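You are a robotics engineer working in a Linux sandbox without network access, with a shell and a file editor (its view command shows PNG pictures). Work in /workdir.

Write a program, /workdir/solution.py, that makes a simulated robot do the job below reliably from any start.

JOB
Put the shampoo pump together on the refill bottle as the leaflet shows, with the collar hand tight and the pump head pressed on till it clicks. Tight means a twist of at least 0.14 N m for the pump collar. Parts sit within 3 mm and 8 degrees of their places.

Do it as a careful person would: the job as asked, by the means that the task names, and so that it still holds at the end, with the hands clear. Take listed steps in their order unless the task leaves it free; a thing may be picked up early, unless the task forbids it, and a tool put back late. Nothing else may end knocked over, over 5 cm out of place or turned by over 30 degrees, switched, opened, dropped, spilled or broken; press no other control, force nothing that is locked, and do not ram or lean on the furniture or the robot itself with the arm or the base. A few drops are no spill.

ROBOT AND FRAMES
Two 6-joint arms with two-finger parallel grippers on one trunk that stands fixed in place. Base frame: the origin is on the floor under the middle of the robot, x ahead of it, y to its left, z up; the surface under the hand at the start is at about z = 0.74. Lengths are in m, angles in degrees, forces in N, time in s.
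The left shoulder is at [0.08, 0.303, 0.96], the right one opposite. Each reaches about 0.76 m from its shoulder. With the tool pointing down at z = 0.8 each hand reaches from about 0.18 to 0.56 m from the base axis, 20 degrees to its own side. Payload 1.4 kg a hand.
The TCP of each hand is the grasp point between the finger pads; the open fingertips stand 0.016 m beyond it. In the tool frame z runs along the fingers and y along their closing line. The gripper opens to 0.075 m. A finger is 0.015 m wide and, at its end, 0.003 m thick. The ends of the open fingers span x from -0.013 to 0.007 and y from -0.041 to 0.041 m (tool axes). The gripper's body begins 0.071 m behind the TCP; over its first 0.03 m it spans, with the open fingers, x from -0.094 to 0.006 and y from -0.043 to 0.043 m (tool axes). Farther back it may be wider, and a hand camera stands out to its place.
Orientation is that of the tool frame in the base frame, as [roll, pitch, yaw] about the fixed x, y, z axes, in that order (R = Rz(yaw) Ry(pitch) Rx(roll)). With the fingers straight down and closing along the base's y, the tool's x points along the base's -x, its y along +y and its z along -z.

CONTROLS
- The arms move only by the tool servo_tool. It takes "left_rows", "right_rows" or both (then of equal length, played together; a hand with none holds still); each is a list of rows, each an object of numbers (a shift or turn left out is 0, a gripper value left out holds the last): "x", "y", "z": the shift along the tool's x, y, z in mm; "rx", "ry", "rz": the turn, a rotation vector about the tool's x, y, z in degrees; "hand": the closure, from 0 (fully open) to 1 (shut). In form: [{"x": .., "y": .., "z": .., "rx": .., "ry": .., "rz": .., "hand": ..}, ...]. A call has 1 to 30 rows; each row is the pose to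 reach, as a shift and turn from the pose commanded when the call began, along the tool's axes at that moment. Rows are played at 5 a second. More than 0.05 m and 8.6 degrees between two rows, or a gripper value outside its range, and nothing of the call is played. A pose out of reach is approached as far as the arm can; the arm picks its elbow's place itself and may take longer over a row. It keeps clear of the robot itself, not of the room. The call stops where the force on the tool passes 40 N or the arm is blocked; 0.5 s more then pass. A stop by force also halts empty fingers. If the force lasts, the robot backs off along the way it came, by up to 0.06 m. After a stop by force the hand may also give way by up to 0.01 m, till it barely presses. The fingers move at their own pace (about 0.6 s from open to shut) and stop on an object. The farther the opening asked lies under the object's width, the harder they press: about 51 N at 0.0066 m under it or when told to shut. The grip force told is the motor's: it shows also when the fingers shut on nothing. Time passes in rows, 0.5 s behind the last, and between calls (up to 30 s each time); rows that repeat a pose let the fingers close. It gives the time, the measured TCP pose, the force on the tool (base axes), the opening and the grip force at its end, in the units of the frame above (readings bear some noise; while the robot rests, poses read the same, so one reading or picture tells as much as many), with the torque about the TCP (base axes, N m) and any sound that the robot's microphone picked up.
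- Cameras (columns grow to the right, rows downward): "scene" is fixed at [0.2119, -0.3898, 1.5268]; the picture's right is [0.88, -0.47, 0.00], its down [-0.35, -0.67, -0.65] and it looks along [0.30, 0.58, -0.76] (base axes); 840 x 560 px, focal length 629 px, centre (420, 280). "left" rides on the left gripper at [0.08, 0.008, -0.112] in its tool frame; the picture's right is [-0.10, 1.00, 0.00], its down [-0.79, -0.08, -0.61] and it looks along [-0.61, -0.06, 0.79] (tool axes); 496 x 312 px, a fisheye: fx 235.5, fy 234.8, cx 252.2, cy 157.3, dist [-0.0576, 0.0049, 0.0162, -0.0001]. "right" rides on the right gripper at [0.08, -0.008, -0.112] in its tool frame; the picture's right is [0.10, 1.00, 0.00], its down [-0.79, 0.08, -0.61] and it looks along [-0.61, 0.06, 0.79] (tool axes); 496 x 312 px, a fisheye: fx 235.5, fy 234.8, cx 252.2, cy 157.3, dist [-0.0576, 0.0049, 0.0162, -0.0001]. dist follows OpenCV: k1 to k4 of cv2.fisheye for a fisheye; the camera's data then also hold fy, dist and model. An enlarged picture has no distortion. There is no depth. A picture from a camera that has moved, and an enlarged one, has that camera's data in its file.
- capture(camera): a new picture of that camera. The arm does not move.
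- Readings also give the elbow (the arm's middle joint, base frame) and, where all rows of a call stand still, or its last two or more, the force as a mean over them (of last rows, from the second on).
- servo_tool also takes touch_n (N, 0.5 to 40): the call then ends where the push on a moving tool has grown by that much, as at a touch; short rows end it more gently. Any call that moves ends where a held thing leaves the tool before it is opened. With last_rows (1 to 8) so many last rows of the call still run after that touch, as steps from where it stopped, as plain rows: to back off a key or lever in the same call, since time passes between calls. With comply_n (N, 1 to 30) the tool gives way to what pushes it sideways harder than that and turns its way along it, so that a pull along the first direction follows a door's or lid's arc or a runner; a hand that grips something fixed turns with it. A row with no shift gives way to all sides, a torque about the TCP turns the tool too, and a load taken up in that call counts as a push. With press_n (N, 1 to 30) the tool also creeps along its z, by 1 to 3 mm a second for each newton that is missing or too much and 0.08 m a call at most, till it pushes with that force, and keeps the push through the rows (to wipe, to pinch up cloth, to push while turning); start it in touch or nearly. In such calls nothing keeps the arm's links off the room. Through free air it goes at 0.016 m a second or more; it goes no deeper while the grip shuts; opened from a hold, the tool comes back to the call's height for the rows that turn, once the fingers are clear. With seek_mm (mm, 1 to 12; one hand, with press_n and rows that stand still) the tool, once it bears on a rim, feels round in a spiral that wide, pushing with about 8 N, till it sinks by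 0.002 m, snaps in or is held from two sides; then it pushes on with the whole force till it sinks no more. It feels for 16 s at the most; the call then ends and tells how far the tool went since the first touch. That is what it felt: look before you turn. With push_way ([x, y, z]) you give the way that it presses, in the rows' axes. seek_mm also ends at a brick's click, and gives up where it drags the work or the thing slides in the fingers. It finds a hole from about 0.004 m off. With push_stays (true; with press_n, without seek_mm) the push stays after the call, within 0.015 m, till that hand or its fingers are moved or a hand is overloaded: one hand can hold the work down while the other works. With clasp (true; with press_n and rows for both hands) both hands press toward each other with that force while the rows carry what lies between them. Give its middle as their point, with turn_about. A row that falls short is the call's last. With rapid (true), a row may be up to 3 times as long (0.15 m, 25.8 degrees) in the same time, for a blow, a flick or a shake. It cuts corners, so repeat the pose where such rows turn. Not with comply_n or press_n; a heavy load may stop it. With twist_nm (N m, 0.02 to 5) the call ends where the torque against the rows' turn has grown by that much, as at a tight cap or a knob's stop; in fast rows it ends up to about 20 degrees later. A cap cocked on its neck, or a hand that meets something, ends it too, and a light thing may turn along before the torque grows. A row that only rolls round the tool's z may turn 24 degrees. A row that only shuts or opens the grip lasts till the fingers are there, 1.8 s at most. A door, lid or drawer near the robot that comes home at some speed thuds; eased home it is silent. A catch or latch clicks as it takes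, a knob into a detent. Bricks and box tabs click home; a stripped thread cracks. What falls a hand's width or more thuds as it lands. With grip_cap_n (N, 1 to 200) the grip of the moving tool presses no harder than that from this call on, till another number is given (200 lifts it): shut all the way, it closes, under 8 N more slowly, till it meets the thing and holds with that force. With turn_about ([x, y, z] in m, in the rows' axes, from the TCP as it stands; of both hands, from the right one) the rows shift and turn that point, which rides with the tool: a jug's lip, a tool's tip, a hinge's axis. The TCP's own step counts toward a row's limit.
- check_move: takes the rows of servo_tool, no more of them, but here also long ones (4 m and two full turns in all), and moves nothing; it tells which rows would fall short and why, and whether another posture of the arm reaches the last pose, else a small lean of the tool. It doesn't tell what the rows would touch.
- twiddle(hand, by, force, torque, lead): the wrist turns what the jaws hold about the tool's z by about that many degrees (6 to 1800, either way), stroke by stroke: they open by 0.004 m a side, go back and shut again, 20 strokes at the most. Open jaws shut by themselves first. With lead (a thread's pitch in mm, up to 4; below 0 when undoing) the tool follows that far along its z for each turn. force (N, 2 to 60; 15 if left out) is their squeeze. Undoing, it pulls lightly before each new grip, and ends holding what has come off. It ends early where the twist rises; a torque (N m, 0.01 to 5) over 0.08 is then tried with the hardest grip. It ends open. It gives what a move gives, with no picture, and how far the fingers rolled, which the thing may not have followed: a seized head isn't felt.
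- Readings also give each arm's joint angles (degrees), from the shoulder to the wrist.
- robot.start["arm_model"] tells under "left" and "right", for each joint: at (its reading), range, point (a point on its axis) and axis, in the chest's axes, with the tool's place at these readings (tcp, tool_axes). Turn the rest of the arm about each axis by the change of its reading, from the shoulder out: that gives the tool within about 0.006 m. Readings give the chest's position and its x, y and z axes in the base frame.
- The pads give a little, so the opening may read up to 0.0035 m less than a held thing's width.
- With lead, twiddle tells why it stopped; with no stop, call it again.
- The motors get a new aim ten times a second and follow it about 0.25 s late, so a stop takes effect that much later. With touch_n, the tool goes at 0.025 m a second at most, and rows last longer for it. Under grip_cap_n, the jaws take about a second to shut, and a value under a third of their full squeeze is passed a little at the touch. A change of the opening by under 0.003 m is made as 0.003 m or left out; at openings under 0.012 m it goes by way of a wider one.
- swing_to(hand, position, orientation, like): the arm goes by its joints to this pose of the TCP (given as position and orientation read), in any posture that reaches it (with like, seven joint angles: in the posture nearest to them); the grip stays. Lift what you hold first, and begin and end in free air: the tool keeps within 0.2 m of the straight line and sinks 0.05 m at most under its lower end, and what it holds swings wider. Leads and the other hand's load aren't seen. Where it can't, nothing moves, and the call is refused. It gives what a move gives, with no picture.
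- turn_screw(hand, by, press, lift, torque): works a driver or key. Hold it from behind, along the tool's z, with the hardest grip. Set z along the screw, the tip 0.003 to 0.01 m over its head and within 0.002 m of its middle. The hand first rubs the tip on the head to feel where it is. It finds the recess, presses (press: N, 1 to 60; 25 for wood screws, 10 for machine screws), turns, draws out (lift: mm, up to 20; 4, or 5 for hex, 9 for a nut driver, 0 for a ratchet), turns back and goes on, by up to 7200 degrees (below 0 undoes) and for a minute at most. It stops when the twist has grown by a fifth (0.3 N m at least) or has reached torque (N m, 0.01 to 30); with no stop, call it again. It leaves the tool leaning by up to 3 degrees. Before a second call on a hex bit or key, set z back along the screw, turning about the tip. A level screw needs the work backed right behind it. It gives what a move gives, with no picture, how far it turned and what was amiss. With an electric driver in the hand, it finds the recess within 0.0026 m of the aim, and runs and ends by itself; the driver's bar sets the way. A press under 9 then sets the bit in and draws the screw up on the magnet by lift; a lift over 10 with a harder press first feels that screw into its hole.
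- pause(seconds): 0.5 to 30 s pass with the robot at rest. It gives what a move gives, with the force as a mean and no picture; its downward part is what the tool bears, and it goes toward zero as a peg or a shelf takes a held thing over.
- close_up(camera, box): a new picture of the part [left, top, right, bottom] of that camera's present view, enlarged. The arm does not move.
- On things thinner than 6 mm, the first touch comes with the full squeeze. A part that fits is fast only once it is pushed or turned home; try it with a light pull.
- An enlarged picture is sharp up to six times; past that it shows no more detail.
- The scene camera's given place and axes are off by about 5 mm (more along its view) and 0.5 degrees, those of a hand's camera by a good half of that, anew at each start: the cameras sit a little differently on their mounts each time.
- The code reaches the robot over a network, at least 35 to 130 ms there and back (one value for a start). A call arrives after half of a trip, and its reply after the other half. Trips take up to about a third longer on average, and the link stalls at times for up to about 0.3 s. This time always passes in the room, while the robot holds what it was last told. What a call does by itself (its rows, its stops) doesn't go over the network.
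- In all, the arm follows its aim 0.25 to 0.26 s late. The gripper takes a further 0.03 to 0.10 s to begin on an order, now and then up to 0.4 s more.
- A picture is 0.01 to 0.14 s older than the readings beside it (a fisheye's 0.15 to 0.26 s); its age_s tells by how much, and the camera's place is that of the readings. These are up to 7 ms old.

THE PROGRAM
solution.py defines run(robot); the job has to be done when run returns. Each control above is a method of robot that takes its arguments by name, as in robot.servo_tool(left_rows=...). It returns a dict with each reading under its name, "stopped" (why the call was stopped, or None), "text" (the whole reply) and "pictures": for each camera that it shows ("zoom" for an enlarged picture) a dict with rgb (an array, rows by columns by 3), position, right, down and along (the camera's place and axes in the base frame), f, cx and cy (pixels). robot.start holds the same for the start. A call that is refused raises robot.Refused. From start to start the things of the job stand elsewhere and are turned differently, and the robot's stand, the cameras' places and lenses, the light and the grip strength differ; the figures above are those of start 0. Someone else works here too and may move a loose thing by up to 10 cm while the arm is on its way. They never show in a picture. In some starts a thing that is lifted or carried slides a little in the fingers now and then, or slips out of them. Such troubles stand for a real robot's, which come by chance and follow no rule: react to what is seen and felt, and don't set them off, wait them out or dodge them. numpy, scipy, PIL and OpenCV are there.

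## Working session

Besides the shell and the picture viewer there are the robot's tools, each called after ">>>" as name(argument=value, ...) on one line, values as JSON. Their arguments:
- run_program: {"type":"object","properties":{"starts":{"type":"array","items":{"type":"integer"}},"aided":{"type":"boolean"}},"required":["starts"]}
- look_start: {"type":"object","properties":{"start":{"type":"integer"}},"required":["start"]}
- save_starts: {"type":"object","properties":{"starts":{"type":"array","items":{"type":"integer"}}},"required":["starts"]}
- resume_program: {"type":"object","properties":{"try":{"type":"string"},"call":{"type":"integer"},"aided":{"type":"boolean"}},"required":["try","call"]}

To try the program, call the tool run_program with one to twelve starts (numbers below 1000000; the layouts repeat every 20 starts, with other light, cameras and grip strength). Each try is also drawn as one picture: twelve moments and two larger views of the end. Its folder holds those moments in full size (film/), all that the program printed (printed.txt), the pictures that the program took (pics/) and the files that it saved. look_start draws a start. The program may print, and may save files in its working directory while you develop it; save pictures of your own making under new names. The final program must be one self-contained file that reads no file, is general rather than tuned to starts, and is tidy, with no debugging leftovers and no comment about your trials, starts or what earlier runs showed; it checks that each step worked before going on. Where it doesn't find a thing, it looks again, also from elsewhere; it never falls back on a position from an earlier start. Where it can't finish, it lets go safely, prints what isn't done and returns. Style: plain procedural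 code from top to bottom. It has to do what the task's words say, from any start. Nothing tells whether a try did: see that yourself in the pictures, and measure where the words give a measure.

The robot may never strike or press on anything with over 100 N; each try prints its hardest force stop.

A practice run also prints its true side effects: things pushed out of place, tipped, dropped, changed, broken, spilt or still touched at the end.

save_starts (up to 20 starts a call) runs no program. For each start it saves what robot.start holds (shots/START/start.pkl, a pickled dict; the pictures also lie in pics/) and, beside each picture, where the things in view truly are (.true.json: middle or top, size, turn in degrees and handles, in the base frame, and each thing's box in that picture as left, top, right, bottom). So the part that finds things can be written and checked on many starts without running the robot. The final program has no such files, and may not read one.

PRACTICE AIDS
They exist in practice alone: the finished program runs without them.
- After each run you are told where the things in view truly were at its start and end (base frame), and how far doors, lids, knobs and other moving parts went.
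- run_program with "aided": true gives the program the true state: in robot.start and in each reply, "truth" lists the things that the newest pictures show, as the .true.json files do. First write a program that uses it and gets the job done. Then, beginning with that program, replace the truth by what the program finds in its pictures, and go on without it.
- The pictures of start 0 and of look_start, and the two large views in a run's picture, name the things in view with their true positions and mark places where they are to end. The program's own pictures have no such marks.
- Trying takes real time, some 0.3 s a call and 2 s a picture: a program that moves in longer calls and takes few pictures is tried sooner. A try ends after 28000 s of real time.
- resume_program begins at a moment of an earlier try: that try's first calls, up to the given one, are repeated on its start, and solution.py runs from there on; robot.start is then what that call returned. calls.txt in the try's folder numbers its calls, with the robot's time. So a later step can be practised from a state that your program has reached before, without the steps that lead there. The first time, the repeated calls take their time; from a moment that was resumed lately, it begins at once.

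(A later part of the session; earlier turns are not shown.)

```bash
cd /workdir && wc -l src/* dev/hook.py && cat src/a_base.py src/c_shape.py src/d_models.py
```

```text
   174 src/a_base.py
   131 src/c_shape.py
    65 src/d_models.py
   158 src/e_fit.py
   195 src/f_robot.py
   121 src/h_calib.py
   247 src/i_find.py
   331 src/j_plan.py
    56 src/k_survey.py
   203 src/l_look.py
   245 src/m_hands.py
   154 src/n_job.py
    99 dev/hook.py
  2179 total
"""Assemble the shampoo pump on its refill bottle. Lengths are in mm, angles in degrees."""
import collections
import functools
import itertools

import cv2
import numpy as np
from scipy.ndimage import map_coordinates
from scipy.sparse import coo_matrix
from scipy.sparse.csgraph import connected_components
from scipy.spatial import ConvexHull
from scipy.spatial.transform import Rotation

RAD = np.pi / 180
UP = np.array([0.0, 0.0, 1.0])
TABLE = 740.0


# ---------------------------------------------------------------- poses

def rot(vector):
    return Rotation.from_rotvec(np.asarray(vector, float) * RAD).as_matrix()


def rotvec(R):
    return Rotation.from_matrix(R[..., :3, :3]).as_rotvec() / RAD


def pose(R=np.eye(3), p=(0, 0, 0)):
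    T = np.eye(4)
    T[:3, :3], T[:3, 3] = R[:3, :3], p
    return T


def shift(x=0.0, y=0.0, z=0.0):
    return pose(p=(x, y, z))


def turn(axis, angle):
    i, j = (axis + 1) % 3, (axis + 2) % 3
    T = np.eye(4)
    T[i, i] = T[j, j] = np.cos(angle * RAD)
    T[j, i] = np.sin(angle * RAD)
    T[i, j] = -T[j, i]
    return T


def rx(angle):
    return turn(0, angle)


def ry(angle):
    return turn(1, angle)


def rz(angle):
    return turn(2, angle)


def inv(T):
    return pose(T[:3, :3].T, -T[:3, :3].T @ T[:3, 3])


def at(T, points):
    return np.asarray(points, float) @ T[:3, :3].T + T[:3, 3]


def norm(v):
    return np.sqrt(np.einsum("...i,...i", v, v))


def unit(v):
    v = np.asarray(v, float)
    return v / np.maximum(norm(v), 1e-9)[..., None]


def angle_between(a, b):
    return np.degrees(np.arccos(np.clip(unit(a) @ unit(b), -1, 1)))


def tipping(a, b):
    """The shortest rotation that takes direction a to direction b."""
    return rot(unit(np.cross(a, b) + [1e-9, 0, 0]) * angle_between(a, b))


def moved(T, frame, step):
    """T after a shift and a turn that are given in the axes of frame, about its origin."""
    return frame @ pose(rot(step[3:]), step[:3]) @ inv(frame) @ T


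def nudged(T, step):
    """T after a shift and a turn about its own origin, in base axes."""
    return moved(T, shift(*T[:3, 3]), step)


def gap(A, B):
    """The step that nudges A onto B."""
    return np.r_[B[:3, 3] - A[:3, 3], rotvec(B[:3, :3] @ A[:3, :3].T)]


def heading(v):
    return np.degrees(np.arctan2(v[1], v[0]))


def wrap(angle):
    return (angle + 180) % 360 - 180


# ---------------------------------------------------------------- arms

SIDE = {"left": 1, "right": -1}
OTHER = {"left": "right", "right": "left"}
LOW = np.array([-148.0, -88, 2, -88, 2, -118])
HIGH = np.array([173.0, 118, 175, 88, 178, 118])
SHOULDER, UPPER_ARM, FOREARM, ELBOW_BEND, WRIST = 20.0, 264.0, 252.3, 13.76, 74.0
HAND = np.array([44.0, 0, 166.3])
FLEX = np.array([0, 0.04, 0.15, 0.25, 0.55, 0])  # degrees of give per N m of weight


def chain(hand, q):
    """The tool pose at the joint angles q, with a point on each joint and its axis."""
    s = SIDE[hand]
    j1 = shift(60, 300 * s, 960) @ rz(-s * q[0])
    j2 = j1 @ shift(SHOULDER) @ ry(q[1])
    j3 = j2 @ shift(z=UPPER_ARM) @ ry(q[2] - ELBOW_BEND)
    j4 = j3 @ shift(z=FOREARM) @ ry(q[3] + ELBOW_BEND)
    j5 = j4 @ shift(z=WRIST) @ rx(-s * (q[4] - 90))
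    j6 = j5 @ rz(-s * q[5])
    points = np.array([j[:3, 3] for j in (j1, j2, j3, j4, j5, j6)])
    axes = np.array([-s * UP, j2[:3, 1], j2[:3, 1], j2[:3, 1], -s * j5[:3, 0], -s * j6[:3, 2]])
    return j6 @ shift(*HAND), points, axes


def forward(hand, q):
    return chain(hand, q)[0]


def inverse(hand, T):
    """Joint angles for the tool pose T, or None where it is out of reach."""
    s = SIDE[hand]
    w = at(T, -HAND) - [60, 300 * s, 960]
    swing = heading(w)
    z = rz(-swing)[:3, :3] @ T[:3, 2]
    pitch = np.degrees(np.arctan2(z[0], z[2])) % 360
    lean = np.degrees(np.arcsin(np.clip(z[1], -1, 1)))
    out = np.hypot(w[0], w[1]) - SHOULDER - WRIST * np.sin(pitch * RAD)
    up = w[2] - WRIST * np.cos(pitch * RAD)
    c = (out ** 2 + up ** 2 - UPPER_ARM ** 2 - FOREARM ** 2) / (2 * UPPER_ARM * FOREARM)
    if abs(c) > 1:
        return None
    elbow = np.arccos(c)
    q2 = np.degrees(np.arctan2(out, up) - np.arctan2(FOREARM * np.sin(elbow), UPPER_ARM + FOREARM * c))
    q3 = np.degrees(elbow) + ELBOW_BEND
    roll = heading((rz(swing) @ ry(pitch) @ rx(-lean))[:3, :3].T @ T[:3, 0])
    return np.array([-s * swing, q2, q3, pitch - q2 - q3, 90 + s * lean, -s * roll])


def sag(hand, q):
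    """How far the arm's own weight bends each joint past its motor."""
    T, points, axes = chain(hand, q)
    centres = np.vstack([(points[1:4] + points[2:5]) / 2, at(T, [[-44, 0, -140], [-40, 0, -90]])])
    weights = np.array([11.8, 9.8, 4.4, 3.9, 3.9]) * np.triu(np.ones((6, 5)), -1)
    lever = (weights @ centres - weights.sum(1)[:, None] * points) / 1000
    return FLEX * (lever[:, 0] * axes[:, 1] - lever[:, 1] * axes[:, 0])


def read_pose(reply, hand):
    R = Rotation.from_euler("xyz", reply[hand + "_orientation"], degrees=True).as_matrix()
    return pose(R, np.array(reply[hand + "_position"]) * 1000)


def read_joints(reply, hand):
    return np.delete(np.array(reply[hand + "_joint angles"], float), 2)



# ---------------------------------------------------------------- shapes

CELL = 0.25


def box(low, high):
    return np.array(list(itertools.product(*zip(low, high))), float)


def disc(radius, z, x=0.0, y=0.0, count=16):
    a = np.linspace(0, 2 * np.pi, count, endpoint=False)
    return np.c_[x + radius * np.cos(a), y + radius * np.sin(a), np.full(count, z)]


def stud(radius, low, high, x, y):
    return np.vstack([disc(radius, z, x, y, 10) for z in (low, high)])


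def skin(corners, spacing):
    """Points spread over the faces of a convex block."""
    points = []
    for a, b, c in corners[ConvexHull(corners).simplices]:
        n = int(max(norm(b - a), norm(c - a), norm(c - b)) / spacing) + 1
        points += [a + (i * (b - a) + j * (c - a)) / n for i in range(n + 1) for j in range(n + 1 - i)]
    points = np.array(points)
    return np.vstack([corners, points[np.unique((points // spacing), axis=0, return_index=True)[1]]])


def solid(colour, profile=(), blocks=(), spacing=1.5, wiry=False):
    """A body made of a closed (radius, height) profile turned about z and of convex blocks.

    Its edges are listed as rows of point, tangent and the normals of the two faces that meet there.
    """
    ring = np.array(profile, float).reshape(-1, 2)
    body = {"profile": ring, "normals": unit(np.roll(ring, -1, 0) - ring)[:, ::-1] * [1, -1],
            "planes": [], "spacing": spacing, "colour": colour, "wiry": wiry}
    body["pieces"] = [np.vstack([disc(*a), disc(*b)]) for a, b in zip(ring, ring[1:]) if a[1] != b[1]] + list(blocks)
    edges = []
    for (r, z), before, after in zip(ring, np.roll(body["normals"], 1, 0), body["normals"]):
        a = np.linspace(0, 2 * np.pi, int(2 * np.pi * r / spacing), endpoint=False)
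        out = np.c_[np.cos(a), np.sin(a), 0 * a]
        edges.append(np.stack([out * r + UP * z, np.cross(UP, out), out * before[0] + UP * before[1],
                               out * after[0] + UP * after[1]], 1))
    if len(ring):
        body["field"] = profile_field(ring)
    for corners in blocks:
        hull = ConvexHull(corners)
        normals = hull.equations[:, :3]
        body["planes"].append(np.unique(hull.equations.round(4), axis=0))
        for face, k in np.ndindex(hull.neighbors.shape):
            other = hull.neighbors[face, k]
            if face < other and normals[face] @ normals[other] < 0.9999:
                a, b = hull.points[np.delete(hull.simplices[face], k)]
                edges.append([[p, unit(b - a), normals[face], normals[other]] for p in dots(a, b, spacing)])
    edges = np.concatenate(edges)
    body["edges"] = edges[distance(body, edges[:, 0] + 0.4 * (edges[:, 2] + edges[:, 3])) > 0.1]
    body["middle"] = (edges[:, 0].min(0) + edges[:, 0].max(0)) / 2
    body["half"] = abs(np.vstack(body["pieces"]) - body["middle"]).max(0)
    body["radius"] = norm(edges[:, 0] - body["middle"]).max()
    return body


def dots(a, b, spacing):
    count = max(int(norm(b - a) / spacing + 0.5), 1)
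    return a + (np.arange(count)[:, None] + 0.5) / count * (b - a)


def profile_field(ring):
    """Signed distances to a profile on a grid that reaches 5 mm beyond it."""
    r, z = np.meshgrid(np.arange(0, ring[:, 0].max() + 5, CELL), np.arange(-5, ring[:, 1].max() + 5, CELL))
    grid = np.stack([r, z], -1)
    nearest, inside = np.full(r.shape, np.inf), np.zeros(r.shape, bool)
    for a, b in zip(ring, np.roll(ring, -1, 0)):
        if a[0] or b[0]:
            t = np.clip((grid - a) @ (b - a) / ((b - a) @ (b - a)), 0, 1)
            nearest = np.minimum(nearest, norm(grid - a - t[..., None] * (b - a)))
        if a[1] != b[1]:
            inside ^= ((a[1] > z) != (b[1] > z)) & (r < a[0] + (z - a[1]) * (b[0] - a[0]) / (b[1] - a[1]))
    return np.where(inside, -nearest, nearest)


def distance(body, points):
    """Signed distance from points in the body's frame to the body."""
    d = np.full(points.shape[:-1], np.inf)
    if "field" in body:
        r, z = np.hypot(points[..., 0], points[..., 1]) / CELL, (points[..., 2] + 5) / CELL
        rows, columns = body["field"].shape
        i, j = np.minimum(np.maximum(z, 0), rows - 1), np.minimum(r, columns - 1)
        d = body["field"][(i + 0.5).astype(int), (j + 0.5).astype(int)] + 0.9 * CELL * np.hypot(z - i, r - j)
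    for planes in body["planes"]:
        d = np.minimum(d, (points @ planes[:, :3].T + planes[:, 3]).max(-1))
    return d


def outline(body, eye):
    """The edges that face an eye in the body's frame: points, tangents, outward ways, and which are contours."""
    point, tangent, first, second = body["edges"].transpose(1, 0, 2)
    sight = unit(eye - point)
    a, b = (sight * first).sum(1), (sight * second).sum(1)
    contour = (a > 0) != (b > 0)
    keep = contour | ((np.minimum(a, b) > 0.2) & ((first * second).sum(1) < 0.8))
    rows = [(point[keep], tangent[keep], (first + second)[keep], contour[keep])]
    ring, away = body["profile"], np.hypot(eye[0], eye[1])
    for start, end, (out, up) in zip(ring, np.roll(ring, -1, 0), body["normals"]):
        c = (out * start[0] + up * (start[1] - eye[2])) / (out * away + 1e-9)
        if out > 0.05 and abs(c) < 1:
            along = dots(start, end, body["spacing"])
            for a in heading(eye) * RAD + np.arccos(c) * np.array([-1, 1]):
                frame, ones = np.array([[np.cos(a), np.sin(a), 0], UP]), np.ones((len(along), 1))
                rows.append((along @ frame, ones * ([-up, out] @ frame), ones * ([out, up] @ frame), ones[:, 0] > 0))
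    return [np.concatenate(column) for column in zip(*rows)]


def hidden(points, eye, body, T, margin):
    """Which points have the body at T, grown by margin, between them and the eye."""
    points, eye = at(inv(T), points), at(inv(T), eye)
    way, length = unit(eye - points), norm(eye - points)
    nearest = ((body["middle"] - points) * way).sum(1)
    half = (body["radius"] + max(margin, 0)) ** 2 - norm(body["middle"] - points) ** 2 + nearest ** 2
    half = np.sqrt(np.maximum(half, 0))
    t, end = np.maximum(nearest - half, 0.7), np.minimum(nearest + half, length)
    blocked = np.zeros(len(points), bool)
    live = np.flatnonzero(t < end)
    while len(live):
        d = distance(body, points[live] + t[live, None] * way[live]) - margin
        blocked[live[d < 0]] = True
        t[live] += np.maximum(d, 1.2)
        live = live[(d >= 0) & (t[live] < end[live])]
    return blocked


# ---------------------------------------------------------------- the things and the grippers

def sphere(radius, height):
    return [(radius * np.sin(a * RAD) * (a < 180), height - radius * np.cos(a * RAD)) for a in range(0, 181, 20)]


# Each body stands on z = 0 the way up that it is built in. The nozzle, and the bottle's label turned by 90, face x.
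VALVE_BOARD = [box((-85, -75, 0), (85, 75, 8)), box((-15.5, 25, 7), (15.5, 56, 80))]
PLUNGER_BOARD = [box((-80, -75, 0), (80, 75, 8))]
BODIES = {
    "bottle": solid("amber", [(0, 0), (26.5, 0), (28.6, 2.5), (28.6, 84), (27.6, 89.4), (22.4, 98), (18.5, 104.3),
                              (18.5, 122), (16.3, 122), (16.3, 3), (0, 3)], spacing=2.5),
    "seal": solid("red", [(12.7, 0), (14.2, 0), (15.6, 1.4), (15.6, 6), (18.5, 6), (18.5, 11), (13.7, 11),
                          (12.7, 10)]),
    "barrel": solid("white", [(0, 0), (2.4, 0), (3.5, 1), (3.5, 69), (9, 69), (12.25, 74), (12.25, 119), (18.3, 119),
                              (18.3, 123), (13, 123), (13, 131), (11, 131), (9.9, 129.8), (9.9, 75), (0, 75)]),
    "ball": solid("black", sphere(6.5, 6.5)),
    "spring": solid("white", [(0, 0), (8.9, 0), (8.9, 29.8), (0, 29.8)], wiry=True),
    "piston": solid("blue", [(0, 0), (7.8, 0), (9, 1.2), (9, 11), (8, 11.7), (5.9, 11.7), (5.9, 48.5), (4.5, 50),
                             (0, 50)]),
    "collar": solid("black", [(20, 0), (22.9, 0), (22.9, 30.5), (22, 33.3), (21, 35.5), (6.6, 35.5), (6.6, 32.3),
                              (20, 32.3)]),
    "head": solid("black", [(6.2, 0), (10.4, 0), (10.4, 12.4), (14, 12.4), (14, 21.8), (12, 24), (0, 24), (0, 12),
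                            (6.2, 12)], [box((12, -4, 14), (46, 4, 21)), box((39.5, -2.2, 8), (44, 2.2, 15))]),
    "valve board": solid("pine", blocks=VALVE_BOARD + [stud(6, 7, 16, 56, 32), stud(11.5, 7, 12, -51, -39)], spacing=8),
    "plunger board": solid("pine", blocks=PLUNGER_BOARD + [stud(6, 7, 16, -22, -42), stud(15, 7, 16, -43, 40)],
                           spacing=8),
}
for thing in BODIES.values():
    thing["skin"] = skin(np.vstack(thing["pieces"]), 7)
# What a camera makes out of a lying thing. Of the mirror-bright ball, that is the patch where it reflects the room.
LOOKS = {**BODIES, "ball": solid("grey", sphere(4.6, 8.9), spacing=1),
         "valve board": solid("pine", blocks=VALVE_BOARD, spacing=5),
         "plunger board": solid("pine", blocks=PLUNGER_BOARD, spacing=5)}
POST = solid("pine", blocks=VALVE_BOARD[1:], spacing=8)
PARTS = ["seal", "barrel", "ball", "spring", "piston", "collar", "head"]
BOARDS = ["valve board", "plunger board"]
LABEL = 71.0  # how far the label reaches round the bottle to either side of its middle
DECK = solid("black", blocks=[box((-80, -415, TABLE), (162, 415, 893))], spacing=100)  # what the arms stand on

OPEN = 75.0
# A finger's cross-sections in the tool frame: z, x from and to, thickness.
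SECTIONS = [(15.5, -4.2, 4.4, 0.8), (14, -5.4, 6.1, 2.5), (-0.5, -18.3, 6.1, 5.1), (-12.5, -31, 6, 7.4),
            (-32.5, -51, 9.5, 13), (-48, -80, 13, 22), (-53, -94, 15, 27), (-64, -94, 15, 27)]


def finger_blocks(side):
    cuts = [[(x, side * y, z) for x in (low, high) for y in (0, thick)] for z, low, high, thick in SECTIONS]
    return [np.array(sum(cuts[a:b], []), float) for a, b in ((0, 3), (2, 4), (3, 5), (4, 6), (5, 8))]


CUBE = np.array([15.5, 23, 15.5])
PALM_BLOCKS = [box((-94, -45, -88), (8, 45, -62)), stud(31, -170, -86, -44, 0), box((-96, -25, -122), (-70, 25, -86))]
CAMERA_BLOCKS = [box((-20, -14, -130), (78, 14, -114)), at(shift(87, 0, -121.5) @ ry(-37.5), box(-CUBE, CUBE))]
PALM = solid("black", blocks=PALM_BLOCKS, spacing=20)
CAMERA = solid("black", blocks=CAMERA_BLOCKS, spacing=20)
FINGERS = {side: solid("black", blocks=finger_blocks(side), spacing=6) for side in (-1, 1)}
FINGERTIPS = {side: solid("black", blocks=finger_blocks(side)[:2], spacing=0.6) for side in (-1, 1)}
for fingertip in FINGERTIPS.values():
    fingertip["edges"] = fingertip["edges"][fingertip["edges"][:, 0, 2] > -5]
PALM_SKIN = np.vstack([skin(block, 14) for block in PALM_BLOCKS + CAMERA_BLOCKS])
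FINGER_SKIN = np.vstack([skin(block, spacing) for block, spacing in zip(finger_blocks(1), (3, 5, 7, 10, 12))])
TIPS = shift(z=12)
```

```bash
cd /workdir && cat src/e_fit.py src/f_robot.py
```

```text
# ---------------------------------------------------------------- fitting models to pictures

SEEN, WELL_SEEN = 0.4, 0.58  # shares of a thing's edges that the pictures bear out


def ramp(x, low, high):
    return np.minimum(np.maximum((x - low) / (high - low), 0), 1)


def tones(rgb):
    """Redness, blueness and brightness, as logarithms. Where red is burnt out, it is judged by the blue."""
    logs = np.log(np.asarray(rgb, np.float32) + 4)
    red, blue = logs[..., 0] - logs[..., 1], logs[..., 2] - logs[..., 1]
    return np.stack([np.where(rgb[..., 0] > 248, np.maximum(red, -0.72 * blue), red), blue, logs[..., 1]], -1)


def table_tones(rgb, usual):
    """The table's tones in one picture: the camera's usual ones, at the brightness of this exposure."""
    sample = tones(rgb[::8, ::8]).reshape(-1, 3)
    light = sample[(norm(sample[:, :2] - usual[:2]) < 0.09) & (abs(sample[:, 2] - usual[2]) < 0.6), 2]
    return np.array([*usual[:2], np.median(np.r_[light, np.full(150, usual[2])])], np.float32)


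def likeness(colour, rgb, table):
    """How well pixels match a named colour, from 0 to 1, judged against the table's tones."""
    red, blue, light = np.moveaxis(tones(rgb) - table, -1, 0)
    cool = blue - red
    if colour == "red":
        return ramp(np.minimum(red, red + blue + 0.1), 0.15, 0.35)
    if colour == "blue":
        return ramp(cool, 0.6, 0.85)
    if colour == "amber":
        return ramp(cool, -0.18, -0.38) * ramp(red + blue, 0.3, 0.15)
    if colour == "pine":
        return (0.4 + 0.6 * ramp(red + 0.65 * blue, -0.015, -0.05)) * ramp(cool, 0.33, 0.23)
    grey = ramp(cool, 0.18, 0.33) * ramp(cool, 0.85, 0.65)
    if colour == "white":
        return grey * ramp(light, -0.7, -0.35)
    if colour == "black":
        dark = ramp(light, -0.65, -1.0) * ramp(abs(cool - 0.25), 0.65, 0.45)
        return np.maximum(dark, grey * ramp(light, 0.25, -0.05))
    return grey


def project(view, points):
    p = at(inv(view["T"]), points)
    return p[..., :2] / np.maximum(p[..., 2:], 1) * view["f"] + [view["cx"] - 0.5, view["cy"] - 0.5]


def visible_edges(view, body, T, others):
    """A body's edge points that the view shows, with tangents, outward ways and which lie on the silhouette."""
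    eye = view["T"][:3, 3]
    points, tangents, outward, contour = outline(body, at(inv(T), eye))
    points, tangents, outward = at(T, points), tangents @ T[:3, :3].T, unit(outward @ T[:3, :3].T)
    across = np.cross(tangents, unit(points - eye))
    pixels = project(view, points)
    keep = np.flatnonzero((norm(across) > 0.3) & ((pixels > 6) & (pixels < len(view["rgb"]) - 7)).all(1))
    across = unit(across) * np.sign((across * outward).sum(1))[:, None]
    keep = keep[~hidden(points[keep] + 0.3 * outward[keep], eye, body, T, -0.1)]
    for other, place, margin in others:
        keep = keep[~hidden(points[keep] + unit(eye - points[keep]) * margin, eye, other, place, margin)]
    beyond = points[keep] + 0.7 * across[keep]
    free = contour[keep] & ~hidden(beyond + (beyond - eye), eye, body, T, 0)
    return points[keep], tangents[keep], across[keep], free


def edge_offsets(view, body, points, tangents, across, free, reach):
    """How far across each edge point the picture's edge lies, how much it counts, and how plain it is."""
    pixels = project(view, points)
    step = project(view, points + across) - pixels
    along = project(view, points + tangents) - pixels
    s = np.linspace(-1, 1, 31) * max(1.3 * reach, 7 / np.median(norm(step)))
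    beside = np.linspace(-2.4, 2.4, 11) if body["wiry"] else np.array([-0.3, 0, 0.3]) * body["spacing"]
    grid = pixels[:, None] + s[:, None] * step[:, None] + beside[:, None, None, None] * along[:, None]
    rgb = cv2.remap(view["rgb"], grid.reshape(-1, len(s), 2).astype(np.float32), None, cv2.INTER_LINEAR,
                    borderMode=cv2.BORDER_REPLICATE).reshape(len(beside), len(points), len(s), 3)
    if body["wiry"]:
        like = likeness(body["colour"], rgb, view["table"]).max(0)
        rgb = 60 * like[..., None]
    else:
        rgb = rgb.mean(0)
        like = likeness(body["colour"], rgb, view["table"])
    slope = norm(rgb[:, 4:-2] + rgb[:, 5:-1] - rgb[:, 1:-5] - rgb[:, 2:-4]) / 2
    within, without = (like[:, :-6] + like[:, 1:-5]) / 2, (like[:, 5:-1] + like[:, 6:]) / 2
    gate = np.where(free[:, None], within * (1 - 0.75 * without) + 0.06, 0.4 * within * without + 0.02)
    clear = np.maximum(slope - np.quantile(slope, 0.25, axis=1)[:, None], 0)
    merit = (gate * clear ** 2 / (clear ** 2 + 100))[:, 1:-1]
    merit *= (slope[:, 1:-1] >= slope[:, :-2]) & (slope[:, 1:-1] >= slope[:, 2:])
    k = (merit * np.exp(-(s[4:-4] / s[-4]) ** 2) * clear[:, 1:-1] ** 0.3).argmax(1)
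    rows = np.arange(len(k))
    a, b, c = slope[rows, k], slope[rows, k + 1], slope[rows, k + 2]
    offset = s[k + 4] + np.clip((a - c) / np.minimum(a - 2 * b + c, -1e-6) / 2, -1, 1) * (s[1] - s[0])
    return offset, merit[rows, k], ramp(clear[rows, k + 1], 2.5, 7) * (0.5 + 0.5 * like[:, :15].max(1))


def leverage(frame, points, across):
    """How far each of the six motions of a frame carries the points across their edges."""
    way = across @ frame[:3, :3]
    return np.c_[way, np.cross(at(inv(frame), points), way) * RAD]


def fit(views, guesses, others=(), reaches=(5, 4, 3, 2, 1.4, 1, 1)):
    """Lay models onto their edges in several views at once.

    guesses maps a name to (body, pose, frame, doubt): doubt says how far the pose may be off along and about the
    axes of frame. Views taken from one stand of a camera share its error. Returns the poses; for each the
    share of its visible edges that the pictures bear out; and the cameras.
    """
    stands = {view["stand"]: view for view in views}
    keys = list(guesses) + list(stands)
    doubt = np.concatenate([guess[3] for guess in guesses.values()] + [view["doubt"] for view in stands.values()])
    slot = {key: slice(6 * i, 6 * i + 6) for i, key in enumerate(keys)}
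    x = np.zeros(len(doubt))
    for reach in reaches:
        poses = {name: moved(T, frame, x[slot[name]]) for name, (_, T, frame, _) in guesses.items()}
        rows, names = [], []
        for view, name in itertools.product(views, guesses):
            body, _, frame, _ = guesses[name]
            seen = dict(view, T=moved(view["T"], view["T"], x[slot[view["stand"]]]))
            rest = [(guesses[other][0], poses[other], 0) for other in guesses if other != name]
            points, tangents, across, free = visible_edges(seen, body, poses[name], [*view["hands"], *others, *rest])
            if len(points) < 4:
                continue
            offset, merit, plain = edge_offsets(seen, body, points, tangents, across, free, reach)
            J = np.zeros((len(points), len(x)))
            J[:, slot[name]] = leverage(frame, points, across)
            J[:, slot[view["stand"]]] = -leverage(view["T"], points, across)
            pixel = norm(points - seen["T"][:3, 3]) / view["f"]
            rows.append(np.c_[offset + J @ x, merit * (free | (reach < 2.5)), pixel, plain, J])
            names += [name] * len(points)
        if not rows:
            return poses, dict.fromkeys(guesses, 0), {stand: view["T"] for stand, view in stands.items()}
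        rows = np.concatenate(rows)
        (target, merit, pixel, plain), J = rows[:, :4].T, rows[:, 4:]
        for width in (1, 0.5, 0.3, 0.2):
            scale = np.hypot(width * reach, pixel)
            weight = merit / (1 + ((target - J @ x) / scale) ** 2) ** 2 / (0.1 + (0.2 * reach) ** 2 + pixel ** 2)
            x = np.linalg.solve(J.T @ (J * weight[:, None]) + np.diag(doubt ** -2.0), J.T @ (weight * target))
    agrees = plain * (abs(target - J @ x) < 0.3 + pixel)
    support = {name: agrees[np.array(names) == name].mean() if names.count(name) >= 12 else 0 for name in guesses}
    return ({name: moved(T, frame, x[slot[name]]) for name, (_, T, frame, _) in guesses.items()}, support,
            {stand: moved(view["T"], view["T"], x[slot[stand]]) for stand, view in stands.items()})


def fit_hard(views, guesses, others, name, tries=14):
    """Fit, and start anew from farther off for as long as the pictures do not bear out the named thing well."""
    body, T, frame, doubt = guesses[name]
    best = fit(views, guesses, others)
    needed = best[1][name] + 0.08
    for step in np.random.default_rng(0).normal(size=(tries, 6)) * 2 * doubt:
        if best[1][name] > WELL_SEEN:
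            break
        result = fit(views, guesses | {name: (body, moved(T, frame, step), frame, doubt)}, others)
        if result[1][name] > needed:
            best, needed = result, result[1][name]
    return best


# ---------------------------------------------------------------- driving the arms

PLAY = np.array([0.27, 0.66, 0.5, 0.45, 0.42, 0.4])  # how far friction lets each joint trail its command
DROOP = np.array([0, 0, 0.17, 0, 0, 0])
SHAKE = np.outer([1.6, -1.35, 1.1, -0.85, 0.6, -0.35, 0], PLAY * [1, 1, -1, 1, 1, 1])
STIFFNESS = np.array([80, 80, 80, 10, 10, 10]) * RAD  # N m per degree
JAWS = shift(y=1.2)  # the middle between the fingers, seen from the tool frame

arms = {}           # for each hand: its calibration, its last readings, its command and what it holds
places = {}         # the pose of each thing that is not in a hand
unsure = set()      # things that have to be looked for before they are taken
built = ["bottle"]  # the bottle and the parts that are on it
fixed = {}          # bodies that are only to be kept clear of
sounds = []         # what the microphone has picked up


def true_pose(hand, q):
    """Where the jaws really are when the motors read q."""
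    arm = arms[hand]
    return arm["base"] @ forward(hand, q + arm["offset"] + sag(hand, q)) @ JAWS


def tool(hand):
    return true_pose(hand, arms[hand]["q"])


def joints_for(hand, T, spare=2.0):
    """The motor angles that bring the jaws to T, or None where a joint would have less than spare left."""
    q = inverse(hand, inv(arms[hand]["base"]) @ T @ inv(JAWS))
    if q is None:
        return None
    q = q - arms[hand]["offset"]
    if (q < LOW + spare).any() or (q > HIGH - spare).any() or q[2] < ELBOW_BEND + 8 + spare:
        return None
    return q - sag(hand, q)


def note(reply):
    for hand, arm in arms.items():
        q = inverse(hand, read_pose(reply, hand))
        arm["q"] = read_joints(reply, hand) if q is None else q
        arm["opening"] = reply[hand + "_grip_width"] * 1000
    sounds.append(str(reply.get("heard", "")))
    return reply


def ease(robot, hand):
    """Set the hand's command to where the hand is, so that it is known again and presses on nothing."""
    arm = arms[hand]
    arm["command"] = q = arm["q"]
    T = forward(hand, q)
    angles = Rotation.from_matrix(T[:3, :3]).as_euler("xyz", degrees=True)
    try:
        note(robot.swing_to(hand=hand, position=(T[:3, 3] / 1000).tolist(), orientation=angles.tolist(),
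                            like=np.insert(q, 2, 0).tolist()))
    except robot.Refused:
        pass


def command(robot, paths, **options):
    """Send joint commands, one row each, for one or both hands. Returns the last reply."""
    count = max(len(path) for path in paths.values())
    for first in range(0, count, 30):
        rows = {}
        for hand, path in paths.items():
            start = inv(forward(hand, arms[hand]["command"]))
            part = [path[min(i, len(path) - 1)] for i in range(first, min(first + 30, count))]
            steps = [start @ forward(hand, q) for q in part]
            rows[hand + "_rows"] = [dict(zip(("x", "y", "z", "rx", "ry", "rz"), np.r_[T[:3, 3], rotvec(T)].tolist()))
                                    for T in steps]
            arms[hand]["command"] = part[-1]
        reply = note(robot.servo_tool(**rows, **options))
        if reply["stopped"]:
            for hand in paths:
                ease(robot, hand)
            break
    return reply


def follow(robot, paths, **options):
    """Take the joints through these angles, leading each by its play. Returns the last reply."""
    commands = {}
    for hand, path in paths.items():
        arm = arms[hand]
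        last, lead, commands[hand] = arm["q"], arm["command"] + DROOP - arm["q"], []
        for q in [*path, path[-1]]:
            lead = np.clip(lead + 8 * (q - last), -PLAY, PLAY)
            commands[hand].append(q - DROOP + lead)
            last = q
    return command(robot, commands, **options)


def paced(count):
    """Fractions of a way for count rows, starting and ending slowly."""
    t = np.arange(1, count + 1) / count
    return 0.45 * t + 0.55 * t * t * (3 - 2 * t)


def sweep(hand, start, end, speed=1.0):
    """Rows straight through joint space, none longer than a row may be."""
    poses = [forward(hand, start + (end - start) * t) for t in np.linspace(0, 1, 9)]
    steps = np.array([gap(a, b) for a, b in zip(poses, poses[1:])])
    count = 8 * max(norm(steps[:, :3]).max() / 30, norm(steps[:, 3:]).max() / 5.6) / speed
    return [start + (end - start) * t for t in paced(int(count) + 1)]


def glide(robot, hand, goal, pace=12.0, **options):
    """Move the jaws on a straight line, pace mm a row. Returns whether nothing stopped them."""
    start = tool(hand)
    step = gap(start, goal)
    count = int(max(norm(step[:3]) / pace, norm(step[3:]) / 3)) + 1
    path = [joints_for(hand, nudged(start, step * t), -1) for t in paced(count)]
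    path = list(itertools.takewhile(lambda q: q is not None, path))
    return bool(path) and not follow(robot, {hand: path}, **options)["stopped"] and len(path) == count


def settle(robot, hand, goal, point):
    """Shake the joints free of their friction till a point that rides with the jaws is near its place."""
    q, bias = joints_for(hand, goal, -1), 0
    for _ in range(4):
        if q is None or norm((at(tool(hand), point) - at(goal, point)) * [1, 1, 0.3]) < 0.7:
            return
        command(robot, {hand: list(q - DROOP + bias + SHAKE)})
        bias += 0.5 * (q - arms[hand]["q"])


def pressing(hand, T, force):
    """The joint angles to aim at for the fingertips at T to press straight down with a force."""
    q = joints_for(hand, T, -30)
    T, points, axes = chain(hand, q)
    return q - force * np.cross(axes, at(T, TIPS[:3, 3]) - points)[:, 2] / 1000 / STIFFNESS


def jaws(robot, hand, opening, force=0):
    """Open the jaws to a width, or shut them with a force."""
    options = {"grip_cap_n": force} if force else {}
    rows = [{"hand": float(np.clip(1 - opening / OPEN, 0, 1))}] * (4 if force else 1)
    arms[hand]["shut"] = bool(force)
    return note(robot.servo_tool(**{hand + "_rows": rows}, **options))


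# ---------------------------------------------------------------- taking pictures

def camera_pose(picture):
    u, _, v = np.linalg.svd(np.c_[picture["right"], picture["down"], picture["along"]])
    return pose(u @ v, np.array(picture["position"]) * 1000)


def bent(lens, angle):
    """How far from the middle of a fisheye picture, in focal lengths, a ray at this angle falls."""
    return angle * (1 + sum(k * angle ** (2 * i + 2) for i, k in enumerate(lens["dist"])))


def gripper(T, opening, margin=0.0):
    """The bodies of a gripper with their poses and margins."""
    fingers = [(FINGERS[side], T @ shift(y=side * opening / 2), margin / 3) for side in (-1, 1)]
    return fingers + [(PALM, T, margin)]


def locate_view(view):
    """Work out from a view's readings where its camera and the two grippers were."""
    hand, poses = view["hand"], {hand: true_pose(hand, q) for hand, (q, _) in view["readings"].items()}
    view["T"] = poses[hand] @ arms[hand]["mount"]
    other = OTHER[hand]
    view["hands"] = (gripper(poses[hand], view["readings"][hand][1], 1.5)
                     + gripper(poses[other], view["readings"][other][1], 5) + [(CAMERA, poses[other], 5)])
    return view


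def close_up(robot, hand, point, radius):
    """An enlarged picture from a hand's camera of what lies within radius of a point, or None if out of view."""
    arm = arms[hand]
    lens, p = arm["lens"], at(inv(tool(hand) @ arm["mount"]), point)
    height, width = lens["size"]
    middle = [lens["cx"], lens["cy"]] + lens["f"] * unit(p[:2]) * bent(lens, angle_between(p, UP) * RAD)
    if not (30 < middle[0] < width - 30 and 0 < middle[1] < height):
        return None
    half = np.clip(lens["f"] * np.arctan(radius / norm(p)), 41, 120)
    middle = np.clip(middle, half, [width - half, height - half])
    picture = robot.close_up(camera=hand, box=np.r_[middle - half, middle + half].round().astype(int).tolist())
    picture = picture["pictures"]["zoom"]
    return locate_view({"rgb": cv2.GaussianBlur(picture["rgb"], (0, 0), 0.8), "f": picture["f"], "cx": picture["cx"],
                        "cy": picture["cy"], "hand": hand, "table": table_tones(picture["rgb"], arm["table"]),
                        "stand": (hand, *arm["q"]), "doubt": np.array([1, 1, 1, 0.12, 0.12, 0.12]),
                        "readings": {h: (a["q"], a["opening"]) for h, a in arms.items()}})


def aimed(hand, eye, target, roll=0.0, lift=18.0):
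    """The pose of the jaws at which the camera sees the target from eye, clear of the fingers."""
    along = unit(np.asarray(target, float) - eye)
    right = unit(np.cross(UP, along + [1e-3, 0, 0]))
    right = unit(right - along * (right @ along))
    return pose(np.c_[right, np.cross(along, right), along], eye) @ rz(roll) @ rx(-lift) @ inv(arms[hand]["mount"])
```

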